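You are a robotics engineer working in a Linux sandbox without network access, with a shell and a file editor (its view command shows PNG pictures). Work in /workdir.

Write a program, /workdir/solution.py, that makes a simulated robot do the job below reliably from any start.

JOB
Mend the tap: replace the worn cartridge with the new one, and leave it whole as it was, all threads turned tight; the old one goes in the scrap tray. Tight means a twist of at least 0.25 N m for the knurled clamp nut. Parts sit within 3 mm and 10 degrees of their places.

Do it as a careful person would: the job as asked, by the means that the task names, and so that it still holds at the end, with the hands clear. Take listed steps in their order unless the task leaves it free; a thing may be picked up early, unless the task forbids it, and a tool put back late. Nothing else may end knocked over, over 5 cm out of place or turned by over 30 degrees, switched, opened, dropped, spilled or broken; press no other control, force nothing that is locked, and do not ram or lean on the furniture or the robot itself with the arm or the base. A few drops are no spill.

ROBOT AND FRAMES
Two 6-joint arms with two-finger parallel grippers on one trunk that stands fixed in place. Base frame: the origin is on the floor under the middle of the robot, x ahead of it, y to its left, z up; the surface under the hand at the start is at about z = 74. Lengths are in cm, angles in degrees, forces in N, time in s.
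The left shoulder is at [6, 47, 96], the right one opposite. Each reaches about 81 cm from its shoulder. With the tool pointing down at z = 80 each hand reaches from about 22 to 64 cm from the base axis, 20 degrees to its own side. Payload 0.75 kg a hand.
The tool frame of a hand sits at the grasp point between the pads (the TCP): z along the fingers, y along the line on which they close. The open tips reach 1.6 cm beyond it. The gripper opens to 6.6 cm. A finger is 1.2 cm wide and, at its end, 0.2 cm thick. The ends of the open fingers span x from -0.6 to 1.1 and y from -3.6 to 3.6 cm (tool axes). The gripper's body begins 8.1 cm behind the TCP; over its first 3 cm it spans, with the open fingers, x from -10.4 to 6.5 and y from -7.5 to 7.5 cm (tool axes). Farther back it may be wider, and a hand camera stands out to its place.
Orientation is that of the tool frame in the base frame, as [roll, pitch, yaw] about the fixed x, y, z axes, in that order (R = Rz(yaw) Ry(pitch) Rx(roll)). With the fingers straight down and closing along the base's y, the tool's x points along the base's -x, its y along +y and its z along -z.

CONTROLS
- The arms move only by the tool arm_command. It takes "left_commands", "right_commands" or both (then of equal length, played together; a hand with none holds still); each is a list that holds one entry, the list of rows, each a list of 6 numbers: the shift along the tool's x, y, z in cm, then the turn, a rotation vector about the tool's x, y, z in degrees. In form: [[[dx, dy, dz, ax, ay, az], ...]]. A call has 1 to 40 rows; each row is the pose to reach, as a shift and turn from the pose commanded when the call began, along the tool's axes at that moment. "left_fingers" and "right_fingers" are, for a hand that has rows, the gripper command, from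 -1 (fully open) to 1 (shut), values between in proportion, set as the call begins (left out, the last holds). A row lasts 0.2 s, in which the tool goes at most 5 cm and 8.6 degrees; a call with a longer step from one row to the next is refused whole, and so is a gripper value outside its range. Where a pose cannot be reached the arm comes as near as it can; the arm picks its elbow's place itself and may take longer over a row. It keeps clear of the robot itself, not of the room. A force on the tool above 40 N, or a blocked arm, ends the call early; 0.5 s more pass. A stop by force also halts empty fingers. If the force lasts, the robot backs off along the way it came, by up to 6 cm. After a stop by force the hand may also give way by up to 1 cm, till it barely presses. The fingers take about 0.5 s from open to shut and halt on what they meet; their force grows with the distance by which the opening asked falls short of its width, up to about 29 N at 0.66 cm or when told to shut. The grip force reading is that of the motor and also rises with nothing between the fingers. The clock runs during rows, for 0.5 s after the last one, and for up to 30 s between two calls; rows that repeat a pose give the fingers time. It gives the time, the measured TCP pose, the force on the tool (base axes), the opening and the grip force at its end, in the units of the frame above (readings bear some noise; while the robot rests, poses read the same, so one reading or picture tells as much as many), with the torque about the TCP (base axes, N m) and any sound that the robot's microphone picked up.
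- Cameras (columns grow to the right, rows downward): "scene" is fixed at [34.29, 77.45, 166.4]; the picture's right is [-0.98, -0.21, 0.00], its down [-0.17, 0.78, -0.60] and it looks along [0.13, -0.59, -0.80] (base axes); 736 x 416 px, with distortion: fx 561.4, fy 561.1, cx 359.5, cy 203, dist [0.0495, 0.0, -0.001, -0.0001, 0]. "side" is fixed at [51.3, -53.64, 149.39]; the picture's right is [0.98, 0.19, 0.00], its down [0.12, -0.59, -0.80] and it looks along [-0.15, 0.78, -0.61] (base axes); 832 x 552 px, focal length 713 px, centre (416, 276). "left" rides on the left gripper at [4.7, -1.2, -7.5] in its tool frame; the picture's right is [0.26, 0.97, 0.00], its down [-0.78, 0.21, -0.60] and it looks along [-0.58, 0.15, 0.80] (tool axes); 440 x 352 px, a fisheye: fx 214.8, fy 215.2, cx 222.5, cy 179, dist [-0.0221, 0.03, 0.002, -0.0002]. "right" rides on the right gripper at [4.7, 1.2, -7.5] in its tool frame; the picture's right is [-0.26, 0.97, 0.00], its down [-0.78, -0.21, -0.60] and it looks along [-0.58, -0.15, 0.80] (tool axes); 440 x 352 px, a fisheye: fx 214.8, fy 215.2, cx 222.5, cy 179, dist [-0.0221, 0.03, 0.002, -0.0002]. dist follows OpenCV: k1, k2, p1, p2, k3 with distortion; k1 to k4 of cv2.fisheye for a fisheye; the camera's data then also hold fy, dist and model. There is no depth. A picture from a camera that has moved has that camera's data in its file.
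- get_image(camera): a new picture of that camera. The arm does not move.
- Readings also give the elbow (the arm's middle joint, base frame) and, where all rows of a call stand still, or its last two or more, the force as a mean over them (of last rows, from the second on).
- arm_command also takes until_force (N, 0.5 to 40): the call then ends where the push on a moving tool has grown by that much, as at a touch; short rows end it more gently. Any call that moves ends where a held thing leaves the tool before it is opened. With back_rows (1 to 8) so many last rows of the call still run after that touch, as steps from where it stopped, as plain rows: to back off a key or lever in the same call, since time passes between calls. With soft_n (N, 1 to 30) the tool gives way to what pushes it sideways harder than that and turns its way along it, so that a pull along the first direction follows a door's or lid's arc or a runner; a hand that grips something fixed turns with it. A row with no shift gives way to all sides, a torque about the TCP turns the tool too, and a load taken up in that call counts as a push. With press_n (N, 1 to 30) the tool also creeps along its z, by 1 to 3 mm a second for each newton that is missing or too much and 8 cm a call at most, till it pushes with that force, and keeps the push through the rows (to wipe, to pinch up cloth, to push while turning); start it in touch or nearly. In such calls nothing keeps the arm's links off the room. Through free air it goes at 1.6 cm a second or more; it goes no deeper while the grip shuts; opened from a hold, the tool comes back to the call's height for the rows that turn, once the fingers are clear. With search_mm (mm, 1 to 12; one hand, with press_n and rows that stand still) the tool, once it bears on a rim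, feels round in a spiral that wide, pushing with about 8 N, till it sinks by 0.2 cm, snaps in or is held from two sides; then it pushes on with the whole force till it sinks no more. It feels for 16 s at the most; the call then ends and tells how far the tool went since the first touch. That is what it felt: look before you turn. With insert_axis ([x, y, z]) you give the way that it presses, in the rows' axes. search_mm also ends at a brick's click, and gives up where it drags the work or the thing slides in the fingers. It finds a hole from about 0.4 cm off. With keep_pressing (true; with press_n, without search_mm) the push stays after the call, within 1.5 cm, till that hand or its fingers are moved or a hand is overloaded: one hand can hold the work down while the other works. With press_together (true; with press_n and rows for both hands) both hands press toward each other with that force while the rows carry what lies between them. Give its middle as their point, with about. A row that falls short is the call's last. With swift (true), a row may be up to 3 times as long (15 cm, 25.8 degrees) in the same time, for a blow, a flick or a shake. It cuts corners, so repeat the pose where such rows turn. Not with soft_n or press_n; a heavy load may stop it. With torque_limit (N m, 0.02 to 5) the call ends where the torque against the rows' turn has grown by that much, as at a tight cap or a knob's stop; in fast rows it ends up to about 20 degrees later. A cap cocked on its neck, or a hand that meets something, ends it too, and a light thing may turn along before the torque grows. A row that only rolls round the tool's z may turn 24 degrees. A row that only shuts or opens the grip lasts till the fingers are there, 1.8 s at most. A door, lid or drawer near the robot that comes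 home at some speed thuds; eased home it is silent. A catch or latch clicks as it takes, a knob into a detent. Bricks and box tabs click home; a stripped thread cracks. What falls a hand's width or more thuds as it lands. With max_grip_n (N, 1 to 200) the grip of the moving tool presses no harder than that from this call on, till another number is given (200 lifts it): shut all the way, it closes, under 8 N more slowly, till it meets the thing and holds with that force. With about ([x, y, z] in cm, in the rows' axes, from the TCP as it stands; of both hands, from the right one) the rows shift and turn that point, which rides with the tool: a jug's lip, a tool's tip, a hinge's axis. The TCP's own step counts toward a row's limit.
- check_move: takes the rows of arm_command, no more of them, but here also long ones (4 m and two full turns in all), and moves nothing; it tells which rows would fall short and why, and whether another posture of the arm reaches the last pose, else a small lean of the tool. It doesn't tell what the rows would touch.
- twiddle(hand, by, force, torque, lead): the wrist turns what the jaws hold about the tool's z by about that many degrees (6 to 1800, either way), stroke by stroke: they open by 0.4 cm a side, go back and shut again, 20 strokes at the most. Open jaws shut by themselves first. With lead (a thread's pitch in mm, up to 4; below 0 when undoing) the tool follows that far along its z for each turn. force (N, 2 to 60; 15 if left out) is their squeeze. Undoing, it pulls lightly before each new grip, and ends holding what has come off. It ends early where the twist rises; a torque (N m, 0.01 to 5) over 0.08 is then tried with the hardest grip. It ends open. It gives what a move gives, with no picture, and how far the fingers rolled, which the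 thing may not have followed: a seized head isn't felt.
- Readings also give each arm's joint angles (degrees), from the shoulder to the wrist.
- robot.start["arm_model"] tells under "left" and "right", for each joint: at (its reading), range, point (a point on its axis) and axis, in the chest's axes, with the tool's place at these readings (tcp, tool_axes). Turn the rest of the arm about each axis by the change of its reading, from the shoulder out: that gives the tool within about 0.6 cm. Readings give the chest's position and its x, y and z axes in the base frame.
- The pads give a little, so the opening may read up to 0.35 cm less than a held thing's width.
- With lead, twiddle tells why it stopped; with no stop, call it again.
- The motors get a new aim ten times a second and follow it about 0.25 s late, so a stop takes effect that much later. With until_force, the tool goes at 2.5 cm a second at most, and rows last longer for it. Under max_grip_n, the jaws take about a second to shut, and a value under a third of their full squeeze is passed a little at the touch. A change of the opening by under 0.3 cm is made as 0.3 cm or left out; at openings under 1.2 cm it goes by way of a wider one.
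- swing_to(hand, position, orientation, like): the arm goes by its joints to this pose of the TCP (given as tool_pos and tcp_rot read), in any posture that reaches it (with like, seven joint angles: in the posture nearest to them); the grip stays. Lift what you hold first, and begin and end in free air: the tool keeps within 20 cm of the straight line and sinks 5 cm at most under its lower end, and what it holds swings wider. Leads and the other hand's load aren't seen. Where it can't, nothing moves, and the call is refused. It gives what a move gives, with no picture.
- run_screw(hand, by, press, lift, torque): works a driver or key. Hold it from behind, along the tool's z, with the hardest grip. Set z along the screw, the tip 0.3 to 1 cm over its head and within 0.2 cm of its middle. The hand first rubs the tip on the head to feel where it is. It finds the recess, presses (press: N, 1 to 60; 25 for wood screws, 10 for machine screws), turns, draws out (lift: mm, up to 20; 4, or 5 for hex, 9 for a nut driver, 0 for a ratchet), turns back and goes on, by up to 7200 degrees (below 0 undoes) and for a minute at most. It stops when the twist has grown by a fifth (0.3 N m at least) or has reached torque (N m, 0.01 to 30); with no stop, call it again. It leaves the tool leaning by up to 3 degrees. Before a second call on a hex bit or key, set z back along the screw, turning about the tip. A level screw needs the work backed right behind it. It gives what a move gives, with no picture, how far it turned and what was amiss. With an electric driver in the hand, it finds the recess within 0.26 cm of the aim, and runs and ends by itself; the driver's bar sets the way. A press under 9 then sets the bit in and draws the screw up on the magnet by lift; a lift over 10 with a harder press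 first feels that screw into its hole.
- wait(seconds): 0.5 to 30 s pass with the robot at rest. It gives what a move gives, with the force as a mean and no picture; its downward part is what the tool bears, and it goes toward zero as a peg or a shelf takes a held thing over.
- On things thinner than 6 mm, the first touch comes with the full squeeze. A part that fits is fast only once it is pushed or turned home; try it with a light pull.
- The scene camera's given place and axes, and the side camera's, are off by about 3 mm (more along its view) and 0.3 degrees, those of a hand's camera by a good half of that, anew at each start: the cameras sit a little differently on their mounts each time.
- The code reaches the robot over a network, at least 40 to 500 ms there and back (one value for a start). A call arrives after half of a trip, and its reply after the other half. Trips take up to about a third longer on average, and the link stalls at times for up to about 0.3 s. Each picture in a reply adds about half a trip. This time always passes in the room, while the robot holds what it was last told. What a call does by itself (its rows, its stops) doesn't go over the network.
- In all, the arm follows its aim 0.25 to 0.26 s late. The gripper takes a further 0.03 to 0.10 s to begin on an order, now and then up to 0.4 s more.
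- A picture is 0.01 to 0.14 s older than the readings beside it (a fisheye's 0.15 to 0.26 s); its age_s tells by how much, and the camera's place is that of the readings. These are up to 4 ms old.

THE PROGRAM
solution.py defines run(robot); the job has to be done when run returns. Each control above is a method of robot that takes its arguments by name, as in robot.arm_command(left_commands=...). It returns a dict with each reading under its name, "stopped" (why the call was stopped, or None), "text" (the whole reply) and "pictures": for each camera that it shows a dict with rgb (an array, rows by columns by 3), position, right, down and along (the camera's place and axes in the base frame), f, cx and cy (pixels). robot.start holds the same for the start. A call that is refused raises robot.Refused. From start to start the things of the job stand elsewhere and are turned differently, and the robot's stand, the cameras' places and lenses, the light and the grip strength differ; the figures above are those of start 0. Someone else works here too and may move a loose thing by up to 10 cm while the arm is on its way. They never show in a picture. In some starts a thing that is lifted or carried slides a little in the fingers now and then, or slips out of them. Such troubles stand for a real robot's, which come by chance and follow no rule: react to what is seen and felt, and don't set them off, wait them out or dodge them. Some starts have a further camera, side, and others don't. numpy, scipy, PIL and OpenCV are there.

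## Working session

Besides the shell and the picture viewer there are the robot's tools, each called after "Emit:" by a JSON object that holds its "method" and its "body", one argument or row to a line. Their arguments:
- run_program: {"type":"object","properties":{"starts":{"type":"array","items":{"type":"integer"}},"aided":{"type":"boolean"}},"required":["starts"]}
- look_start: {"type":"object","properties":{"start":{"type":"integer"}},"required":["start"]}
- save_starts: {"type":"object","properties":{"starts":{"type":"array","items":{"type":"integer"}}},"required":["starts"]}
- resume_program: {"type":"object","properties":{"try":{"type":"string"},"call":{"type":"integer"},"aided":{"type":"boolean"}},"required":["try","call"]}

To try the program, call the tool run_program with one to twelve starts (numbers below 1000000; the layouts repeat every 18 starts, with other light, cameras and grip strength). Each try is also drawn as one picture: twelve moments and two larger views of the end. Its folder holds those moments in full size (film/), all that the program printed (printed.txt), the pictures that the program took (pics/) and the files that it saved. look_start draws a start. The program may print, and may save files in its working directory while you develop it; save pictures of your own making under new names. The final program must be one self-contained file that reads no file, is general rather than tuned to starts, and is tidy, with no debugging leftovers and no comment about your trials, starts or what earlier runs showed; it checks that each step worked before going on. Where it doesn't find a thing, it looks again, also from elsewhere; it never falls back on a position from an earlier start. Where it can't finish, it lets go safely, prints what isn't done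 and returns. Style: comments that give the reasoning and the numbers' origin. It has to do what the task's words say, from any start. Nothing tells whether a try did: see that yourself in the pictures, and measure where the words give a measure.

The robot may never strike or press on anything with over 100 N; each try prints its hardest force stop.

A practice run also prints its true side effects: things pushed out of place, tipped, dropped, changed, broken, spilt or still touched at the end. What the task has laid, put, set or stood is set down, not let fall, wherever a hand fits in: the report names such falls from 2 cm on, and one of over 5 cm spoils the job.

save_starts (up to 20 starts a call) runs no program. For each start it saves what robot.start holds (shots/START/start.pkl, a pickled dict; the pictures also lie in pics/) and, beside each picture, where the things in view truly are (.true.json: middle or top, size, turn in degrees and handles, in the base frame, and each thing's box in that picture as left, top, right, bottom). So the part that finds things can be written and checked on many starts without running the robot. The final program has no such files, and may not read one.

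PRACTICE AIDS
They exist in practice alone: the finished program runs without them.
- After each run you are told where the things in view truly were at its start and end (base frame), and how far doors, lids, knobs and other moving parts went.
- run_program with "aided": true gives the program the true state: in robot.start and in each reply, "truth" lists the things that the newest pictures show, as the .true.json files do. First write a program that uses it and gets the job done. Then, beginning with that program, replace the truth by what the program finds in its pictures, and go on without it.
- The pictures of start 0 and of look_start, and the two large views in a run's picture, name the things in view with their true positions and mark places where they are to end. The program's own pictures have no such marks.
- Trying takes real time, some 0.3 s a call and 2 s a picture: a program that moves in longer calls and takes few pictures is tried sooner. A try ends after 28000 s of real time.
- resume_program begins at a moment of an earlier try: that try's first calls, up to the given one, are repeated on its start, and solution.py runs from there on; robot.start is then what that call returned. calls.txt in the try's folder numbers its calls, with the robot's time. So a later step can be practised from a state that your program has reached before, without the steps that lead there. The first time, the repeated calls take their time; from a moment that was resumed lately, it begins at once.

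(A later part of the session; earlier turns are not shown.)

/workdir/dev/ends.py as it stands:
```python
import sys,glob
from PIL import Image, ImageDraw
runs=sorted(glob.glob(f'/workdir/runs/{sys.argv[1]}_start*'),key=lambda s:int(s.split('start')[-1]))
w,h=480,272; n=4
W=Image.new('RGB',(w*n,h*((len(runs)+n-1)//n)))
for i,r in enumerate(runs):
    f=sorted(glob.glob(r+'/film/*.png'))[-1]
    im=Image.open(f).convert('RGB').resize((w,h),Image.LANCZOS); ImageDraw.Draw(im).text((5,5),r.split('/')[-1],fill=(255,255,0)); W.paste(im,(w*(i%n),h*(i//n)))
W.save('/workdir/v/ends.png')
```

View /workdir/v/ends.png

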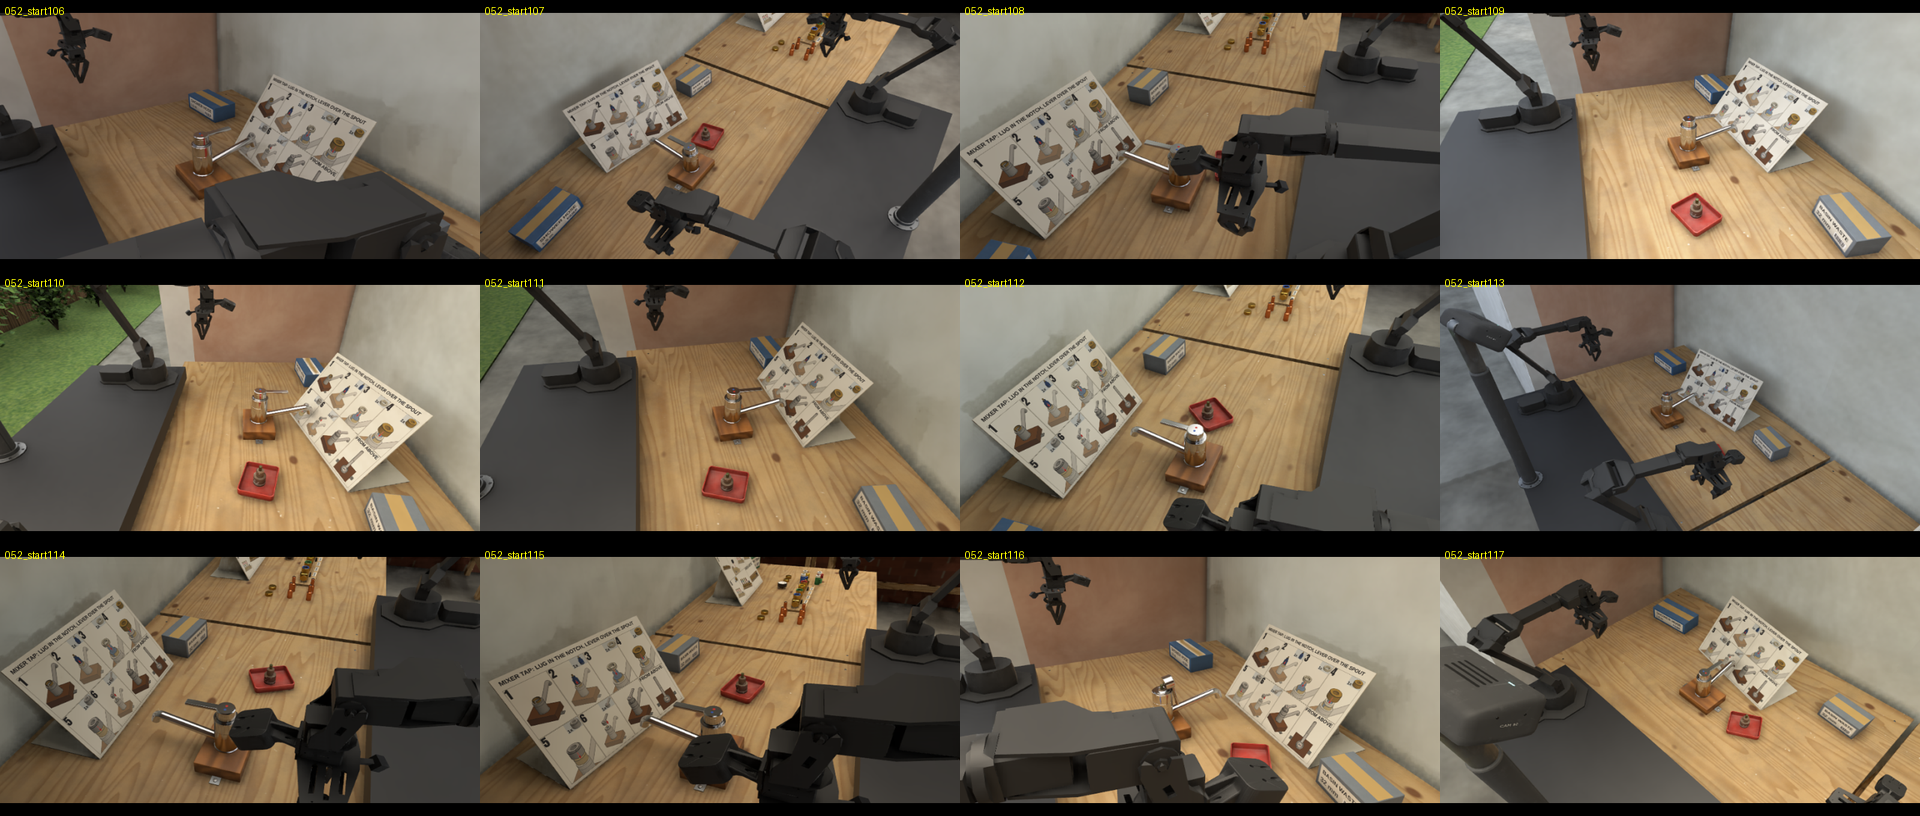

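View /workdir/runs/052_start117/film.png

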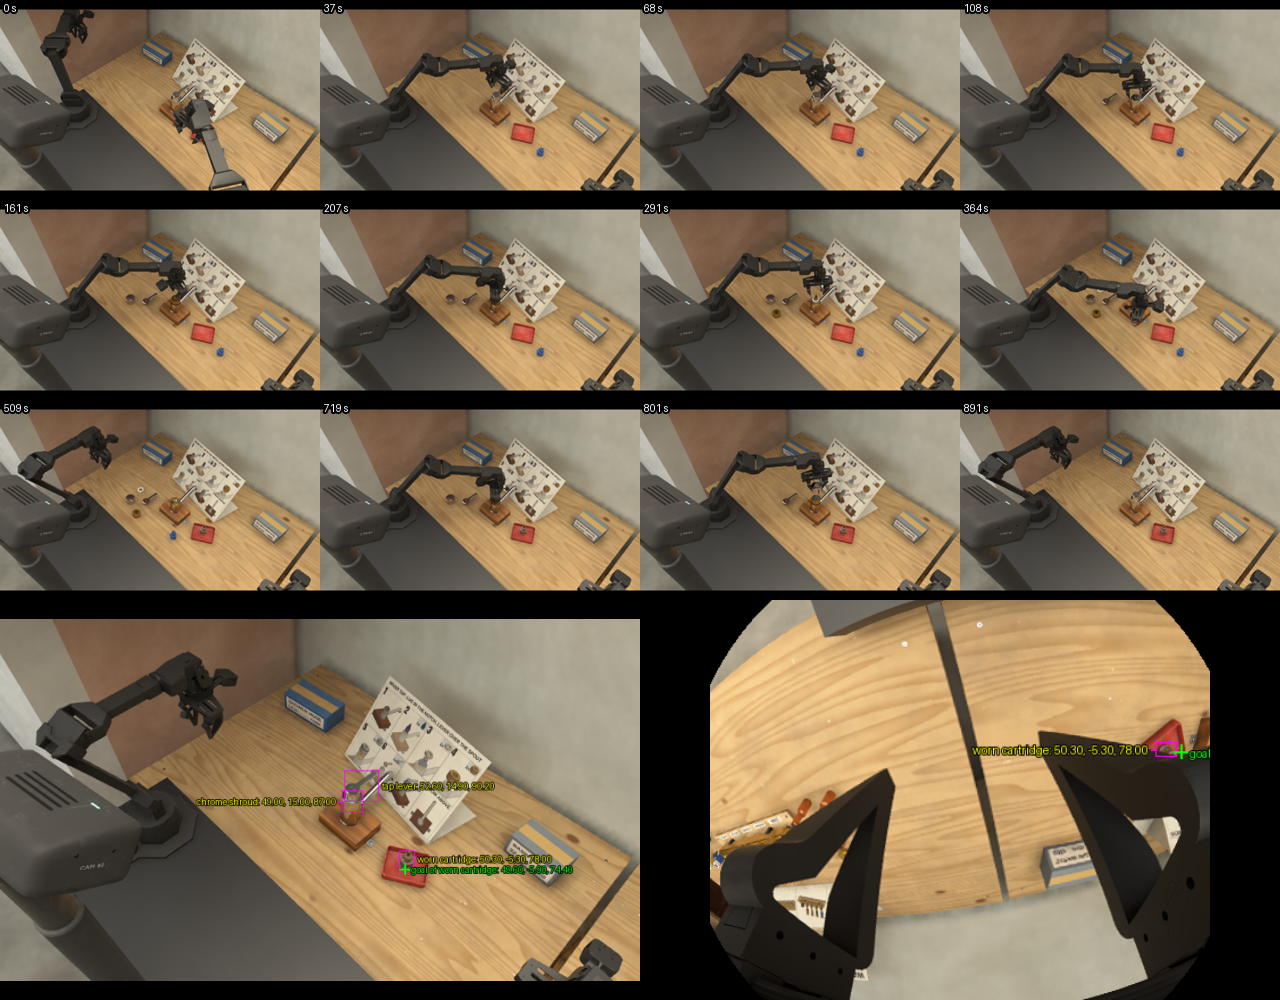

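Emit:
{"method": "run_program", "body": {
  "starts": [118,119,120,121,122,123,124,125,126,127,128,129]
}}

```text
start 118: the program ran to its end; ended at 811 s after 397 calls; force stops 0; side effects: none; picture: runs/053_start118/film.png
truly, at the start (base frame, cm): new cartridge middle [55.1, -5.8, 77.6], turned -132.0 degrees; chrome shroud middle [49.0, 15.0, 87.0], turned -90.0 degrees; tap lever middle [52.6, 15.0, 90.2], turned -90.0 degrees; mixer scrap top [54.4, -19.0, 74.4], turned -94.0 degrees; scrap tray middle [54.4, -19.0, 75.2], turned -94.0 degrees
truly, at the end (base frame, cm): new cartridge middle [48.9, 15.0, 86.9], turned -89.0 degrees; chrome shroud middle [49.0, 15.0, 87.0], turned -90.0 degrees; tap lever middle [52.5, 15.0, 90.3], turned -90.0 degrees; worn cartridge middle [55.1, -18.4, 78.0], turned 135.0 degrees; mixer scrap top [54.4, -19.0, 74.4], turned -94.0 degrees
The tap is mended, and the worn cartridge is in the scrap tray.

start 119: the program ran to its end; ended at 792 s after 412 calls; force stops 0; side effects: none; picture: runs/053_start119/film.png
truly, at the start (base frame, cm): new cartridge middle [58.3, 11.7, 77.6], turned -111.0 degrees; chrome shroud middle [49.0, 25.0, 87.0], turned -90.0 degrees; tap lever middle [52.6, 25.0, 90.2], turned -90.0 degrees; mixer scrap top [47.0, -2.1, 74.4], turned -79.0 degrees; scrap tray middle [47.0, -2.1, 75.2], turned -79.0 degrees
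truly, at the end (base frame, cm): new cartridge middle [48.9, 25.0, 86.9], turned -86.0 degrees; chrome shroud middle [49.0, 25.0, 87.0], turned -92.0 degrees; tap lever middle [52.6, 25.0, 90.2], turned -90.0 degrees; worn cartridge middle [47.5, -1.6, 78.0], turned 146.0 degrees; mixer scrap top [47.0, -2.1, 74.4], turned -79.0 degrees
The tap is mended, and the worn cartridge is in the scrap tray.

start 120: the program ran to its end; ended at 794 s after 378 calls; force stops 0; side effects: none; picture: runs/053_start120/film.png
truly, at the start (base frame, cm): new cartridge middle [35.8, -1.0, 77.6], turned 3.0 degrees; chrome shroud middle [49.0, 25.0, 87.0], turned -90.0 degrees; tap lever middle [52.6, 25.0, 90.2], turned -90.0 degrees; mixer scrap top [53.5, 7.1, 74.4], turned -39.0 degrees; scrap tray middle [53.5, 7.1, 75.2], turned -39.0 degrees
truly, at the end (base frame, cm): new cartridge middle [48.8, 25.0, 86.9], turned -88.0 degrees; chrome shroud middle [49.0, 25.0, 87.0], turned -92.0 degrees; tap lever middle [52.5, 25.1, 90.2], turned -89.0 degrees; worn cartridge middle [54.1, 7.1, 78.0], turned 170.0 degrees; mixer scrap top [53.5, 7.1, 74.4], turned -39.0 degrees
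The tap is mended, and the worn cartridge is in the scrap tray.

start 121: the program ran to its end; ended at 748 s after 419 calls; force stops 0; side effects: none; picture: runs/053_start121/film.png
truly, at the start (base frame, cm): new cartridge middle [41.4, 0.0, 77.6], turned -100.0 degrees; chrome shroud middle [49.0, 25.0, 87.0], turned -90.0 degrees; tap lever middle [52.6, 25.0, 90.2], turned -90.0 degrees; mixer scrap top [54.1, 2.1, 74.4], turned -145.0 degrees; scrap tray middle [54.1, 2.1, 75.2], turned -145.0 degrees
truly, at the end (base frame, cm): new cartridge middle [48.9, 25.0, 86.9], turned -90.0 degrees; chrome shroud middle [49.0, 25.0, 87.0], turned -94.0 degrees; tap lever middle [52.5, 25.0, 90.2], turned -90.0 degrees; worn cartridge middle [54.9, 1.9, 78.0], turned 139.0 degrees; mixer scrap top [54.1, 2.1, 74.4], turned -145.0 degrees
the lever is not between the fingers; trying again
The tap is mended, and the worn cartridge is in the scrap tray.

start 122: the program ran to its end; ended at 794 s after 380 calls; force stops 0; side effects: none; picture: runs/053_start122/film.png
truly, at the start (base frame, cm): new cartridge middle [42.0, 5.2, 77.6], turned 106.0 degrees; chrome shroud middle [49.0, 20.0, 87.0], turned -90.0 degrees; tap lever middle [52.6, 20.0, 90.2], turned -90.0 degrees; mixer scrap top [56.3, 1.4, 74.4], turned -34.0 degrees; scrap tray middle [56.3, 1.4, 75.2], turned -34.0 degrees
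truly, at the end (base frame, cm): new cartridge middle [48.9, 20.0, 86.9], turned -91.0 degrees; chrome shroud middle [49.0, 20.0, 87.0], turned -91.0 degrees; tap lever middle [52.6, 19.9, 90.2], turned -91.0 degrees; worn cartridge middle [57.7, 0.5, 78.0], turned 140.0 degrees; mixer scrap top [56.3, 1.4, 74.4], turned -34.0 degrees
The tap is mended, and the worn cartridge is in the scrap tray.

start 123: the program ran to its end; ended at 731 s after 382 calls; force stops 0; side effects: none; picture: runs/053_start123/film.png
truly, at the start (base frame, cm): new cartridge middle [40.1, 6.0, 77.6], turned 96.0 degrees; chrome shroud middle [54.0, 25.0, 87.0], turned -90.0 degrees; tap lever middle [57.6, 25.0, 90.2], turned -90.0 degrees; mixer scrap top [52.1, 4.0, 74.4], turned 174.0 degrees; scrap tray middle [52.1, 4.0, 75.2], turned 174.0 degrees
truly, at the end (base frame, cm): new cartridge middle [53.9, 25.0, 86.9], turned -89.0 degrees; chrome shroud middle [54.0, 25.0, 87.0], turned -93.0 degrees; tap lever middle [57.6, 24.9, 90.2], turned -91.0 degrees; worn cartridge middle [52.1, 4.2, 78.0], turned 161.0 degrees; mixer scrap top [52.1, 4.0, 74.4], turned 174.0 degrees
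The tap is mended, and the worn cartridge is in the scrap tray.

start 124: the program ran to its end; ended at 779 s after 382 calls; force stops 0; side effects: none; picture: runs/053_start124/film.png
truly, at the start (base frame, cm): new cartridge middle [37.7, 3.1, 77.6], turned -140.0 degrees; chrome shroud middle [49.0, 15.0, 87.0], turned -90.0 degrees; tap lever middle [52.6, 15.0, 90.2], turned -90.0 degrees; mixer scrap top [54.5, -9.6, 74.4], turned -91.0 degrees; scrap tray middle [54.5, -9.6, 75.2], turned -91.0 degrees
truly, at the end (base frame, cm): new cartridge middle [48.9, 15.0, 86.9], turned -91.0 degrees; chrome shroud middle [49.0, 15.0, 87.0], turned -88.0 degrees; tap lever middle [52.5, 15.1, 90.2], turned -88.0 degrees; worn cartridge middle [55.0, -8.9, 78.0], turned 131.0 degrees; mixer scrap top [54.5, -9.6, 74.4], turned -91.0 degrees
The tap is mended, and the worn cartridge is in the scrap tray.

start 125: the program ran to its end; ended at 768 s after 378 calls; force stops 0; side effects: none; picture: runs/053_start125/film.png
truly, at the start (base frame, cm): new cartridge middle [34.9, -3.4, 77.6], turned 121.0 degrees; chrome shroud middle [49.0, 15.0, 87.0], turned -90.0 degrees; tap lever middle [52.6, 15.0, 90.2], turned -90.0 degrees; mixer scrap top [53.8, -3.5, 74.4], turned -82.0 degrees; scrap tray middle [53.8, -3.5, 75.2], turned -82.0 degrees
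truly, at the end (base frame, cm): new cartridge middle [48.9, 15.0, 86.9], turned -90.0 degrees; chrome shroud middle [49.0, 15.0, 87.0], turned -90.0 degrees; tap lever middle [52.6, 14.9, 90.2], turned -92.0 degrees; worn cartridge middle [54.5, -2.7, 78.0], turned 166.0 degrees; mixer scrap top [53.8, -3.5, 74.4], turned -82.0 degrees
The tap is mended, and the worn cartridge is in the scrap tray.

start 126: the program ran to its end; ended at 721 s after 358 calls; force stops 1, the hardest at 40 N; side effects: none; picture: runs/053_start126/film.png
truly, at the start (base frame, cm): new cartridge middle [35.6, -4.1, 77.6], turned 40.0 degrees; chrome shroud middle [49.0, 25.0, 87.0], turned -90.0 degrees; tap lever middle [52.6, 25.0, 90.2], turned -90.0 degrees; mixer scrap top [37.2, 12.4, 74.4], turned -74.0 degrees; scrap tray middle [37.2, 12.4, 75.2], turned -74.0 degrees
truly, at the end (base frame, cm): new cartridge middle [48.9, 25.0, 86.9], turned -90.0 degrees; chrome shroud middle [49.0, 25.0, 87.0], turned -93.0 degrees; tap lever middle [52.6, 24.9, 90.2], turned -91.0 degrees; worn cartridge middle [37.1, 12.4, 78.0], turned 161.0 degrees; mixer scrap top [37.2, 12.4, 74.4], turned -74.0 degrees
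The tap is mended, and the worn cartridge is in the scrap tray.

start 127: the program ran to its end; ended at 802 s after 396 calls; force stops 0; side effects: none; picture: runs/053_start127/film.png
truly, at the start (base frame, cm): new cartridge middle [45.5, 9.1, 77.6], turned -112.0 degrees; chrome shroud middle [54.0, 20.0, 87.0], turned -90.0 degrees; tap lever middle [57.6, 20.0, 90.2], turned -90.0 degrees; mixer scrap top [46.9, -8.2, 74.4], turned -70.0 degrees; scrap tray middle [46.9, -8.2, 75.2], turned -70.0 degrees
truly, at the end (base frame, cm): new cartridge middle [53.9, 20.0, 86.9], turned -88.0 degrees; chrome shroud middle [54.0, 20.0, 87.0], turned -94.0 degrees; tap lever middle [57.6, 19.9, 90.2], turned -91.0 degrees; worn cartridge middle [47.2, -7.6, 78.0], turned 140.0 degrees; mixer scrap top [46.9, -8.2, 74.4], turned -70.0 degrees
The tap is mended, and the worn cartridge is in the scrap tray.

start 128: the program ran to its end; ended at 812 s after 411 calls; force stops 0; side effects: none; picture: runs/053_start128/film.png
truly, at the start (base frame, cm): new cartridge middle [37.0, 0.7, 77.6], turned 47.0 degrees; chrome shroud middle [49.0, 25.0, 87.0], turned -90.0 degrees; tap lever middle [52.6, 25.0, 90.2], turned -90.0 degrees; mixer scrap top [47.9, -2.5, 74.4], turned 76.0 degrees; scrap tray middle [47.9, -2.5, 75.2], turned 76.0 degrees
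truly, at the end (base frame, cm): new cartridge middle [48.9, 25.0, 86.9], turned -88.0 degrees; chrome shroud middle [49.0, 25.0, 87.0], turned -94.0 degrees; tap lever middle [52.6, 25.0, 90.2], turned -90.0 degrees; worn cartridge middle [48.5, -2.2, 78.0], turned -136.0 degrees; mixer scrap top [47.9, -2.5, 74.4], turned 76.0 degrees
the pressure ring slipped; trying again
the worn cartridge slipped; trying again
The tap is mended, and the worn cartridge is in the scrap tray.

start 129: the program ran to its end; ended at 763 s after 403 calls; force stops 0; side effects: none; picture: runs/053_start129/film.png
truly, at the start (base frame, cm): new cartridge middle [60.7, 5.8, 77.6], turned 14.0 degrees; chrome shroud middle [49.0, 20.0, 87.0], turned -90.0 degrees; tap lever middle [52.6, 20.0, 90.2], turned -90.0 degrees; mixer scrap top [41.4, -5.4, 74.4], turned -24.0 degrees; scrap tray middle [41.4, -5.4, 75.2], turned -24.0 degrees
truly, at the end (base frame, cm): new cartridge middle [48.9, 20.0, 86.9], turned -91.0 degrees; chrome shroud middle [49.0, 20.0, 87.0], turned -92.0 degrees; tap lever middle [52.6, 20.0, 90.2], turned -90.0 degrees; worn cartridge middle [41.3, -5.2, 78.0], turned 156.0 degrees; mixer scrap top [41.4, -5.4, 74.4], turned -24.0 degrees
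The tap is mended, and the worn cartridge is in the scrap tray.
```

```bash
cd /workdir && python dev/ends.py 053 && cmp solution.py dev/solution_052.py && cmp solution.py runs/053_start129/solution.py && echo "final = tested"; grep -n "^import\|^from" solution.py; sed -n 1,70p solution.py
```

```text
final = tested
16:import contextlib
17:import copy
18:import functools
19:import itertools
21:import cv2
22:import numpy as np
23:from scipy.ndimage import gaussian_filter1d, map_coordinates, median_filter, uniform_filter1d
24:from scipy.optimize import least_squares
25:from scipy.spatial.transform import Rotation
"""Replace the worn cartridge of a mixer tap.

The leaflet gives the stack from below: cartridge (lug in the notch), pressure ring, clamp nut,
shroud, lever (over the spout).  The left hand takes the stack off, stands the parts on the
bench and puts them back.  A cartridge that lies, or has to go, beyond its reach is passed on
by way of a spot on the bench that both hands reach.  Each step is checked by a picture or by the
fingers' opening; a part that slips, topples or has been moved is sought, set upright (on the
bench, or from hand to hand) and taken again.

The fits leave under a millimetre of play, while the arms' readings are off by millimetres and
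degrees.  So the true pose of a hand is measured: the grain of the bench, seen by the fixed
camera, is a map, and each picture of a hand's camera is matched to it.  All places below are
in that map's frame (close to the base frame), in cm and degrees.  The sizes and colours of the
tap's parts are as the hands' cameras show them; those of the robot are from its description.
"""
import contextlib
import copy
import functools
import itertools

import cv2
import numpy as np
from scipy.ndimage import gaussian_filter1d, map_coordinates, median_filter, uniform_filter1d
from scipy.optimize import least_squares
from scipy.spatial.transform import Rotation

BENCH_Z = 74.0                  # the top that the robot and the tap stand on
COLLAR_Z = BENCH_Z + 12.5       # the rim of the brass collar that takes the cartridge
LEVER_TOP = BENCH_Z + 17.5      # the top of the whole tap
UP = np.array([0.0, 0.0, 1.0])


class Trouble(Exception):
    """A step did not work and cannot be put right."""


class Mishap(Trouble):
    """A part slipped or would not go in; the step may be tried again."""


# ---------------------------------------------------------------------------------------------
# Geometry
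# ---------------------------------------------------------------------------------------------

def turn(vector):
    """Rotation matrix of a rotation vector in degrees."""
    return Rotation.from_rotvec(np.array(vector, float), degrees=True).as_matrix()


def turn_of(matrix):
    """Rotation vector, in degrees, of a rotation matrix."""
    return Rotation.from_matrix(matrix).as_rotvec(degrees=True)


def unit(v):
    return v / (np.linalg.norm(v, axis=-1, keepdims=True) + 1e-12)


def swing(a, b):
    """The smallest rotation that takes direction a to direction b."""
    axis = np.cross(a, b)
    return turn(unit(axis) * np.degrees(np.arctan2(np.linalg.norm(axis), np.dot(a, b))))


def angle_between(a, b):
    return np.degrees(np.arccos(np.clip(np.dot(unit(a), unit(b)), -1, 1)))


def wrap(angle):
    return (angle + 180) % 360 - 180
```

View /workdir/v/ends.png

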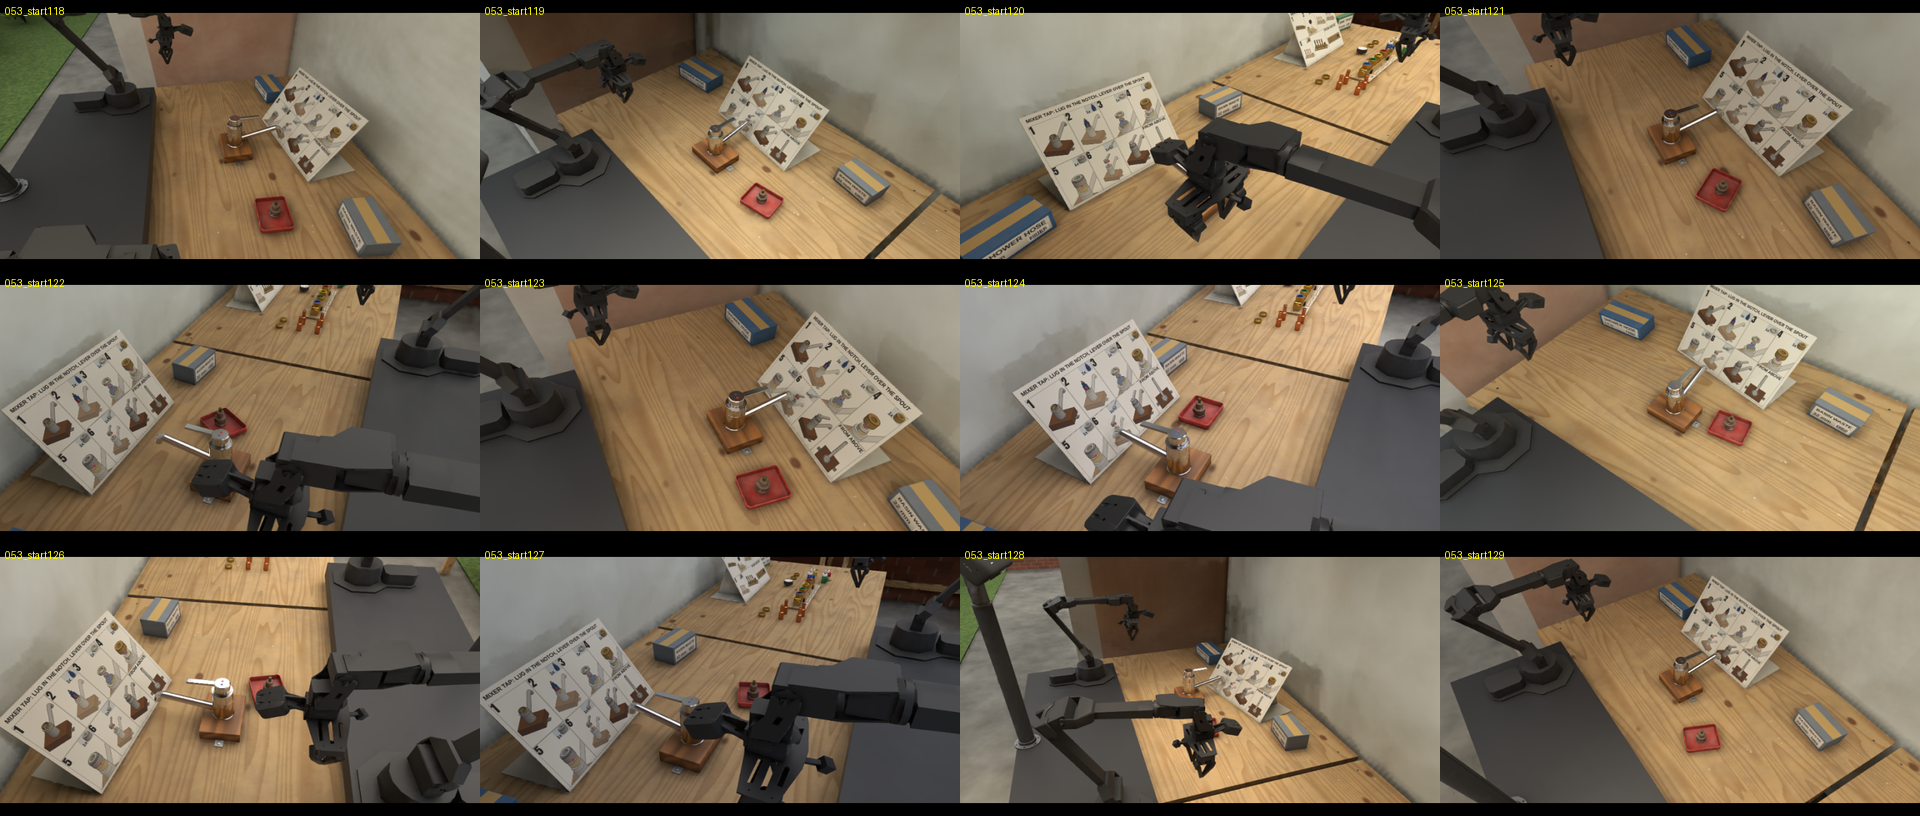

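```bash
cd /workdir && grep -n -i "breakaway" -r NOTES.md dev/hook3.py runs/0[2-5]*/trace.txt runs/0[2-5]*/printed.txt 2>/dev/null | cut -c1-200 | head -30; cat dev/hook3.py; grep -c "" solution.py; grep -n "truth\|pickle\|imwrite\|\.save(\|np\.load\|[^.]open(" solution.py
```

```text
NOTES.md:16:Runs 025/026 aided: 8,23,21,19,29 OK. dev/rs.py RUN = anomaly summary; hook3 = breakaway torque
dev/hook3.py:2:# breakaway torque of the nut, as built and after my tightening
dev/hook3.py:3:def breakaway(J,tag):
dev/hook3.py:12:    if wrist<0: breakaway(self,'as built'); self.left.relax(); self.left.open()
dev/hook3.py:16:    _screw(self); breakaway(self,'mine'); self.left.relax(); self.left.open(); _screw(self)

# breakaway torque of the nut, as built and after my tightening
def breakaway(J,tag):
    h=J.left; old=TAG[0]; TAG[0]='x'; h.roll(-8); f=h.moment[2]; h.roll(8); f2=h.moment[2]; h.shut(); w0=h.wrist; out=[]
    for i in range(12):
        h.roll(0.6); out.append('%.1f:%.2f'%(h.wrist-w0,h.moment[2]))
        if h.wrist-w0>3.5: break
    print('    BREAK',tag,'free cw %.2f ccw %.2f'%(f,f2),' '.join(out)); TAG[0]=old
_reach=Job.reach_round_nut
def reach(self,wrist):
    _reach(self,wrist)
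    if wrist<0: breakaway(self,'as built'); self.left.relax(); self.left.open()
Job.reach_round_nut=reach
_screw=Job.screw_on
def screw(self):
    _screw(self); breakaway(self,'mine'); self.left.relax(); self.left.open(); _screw(self)
Job.screw_on=screw
2104
686:    def open(self, width=OPEN):
```

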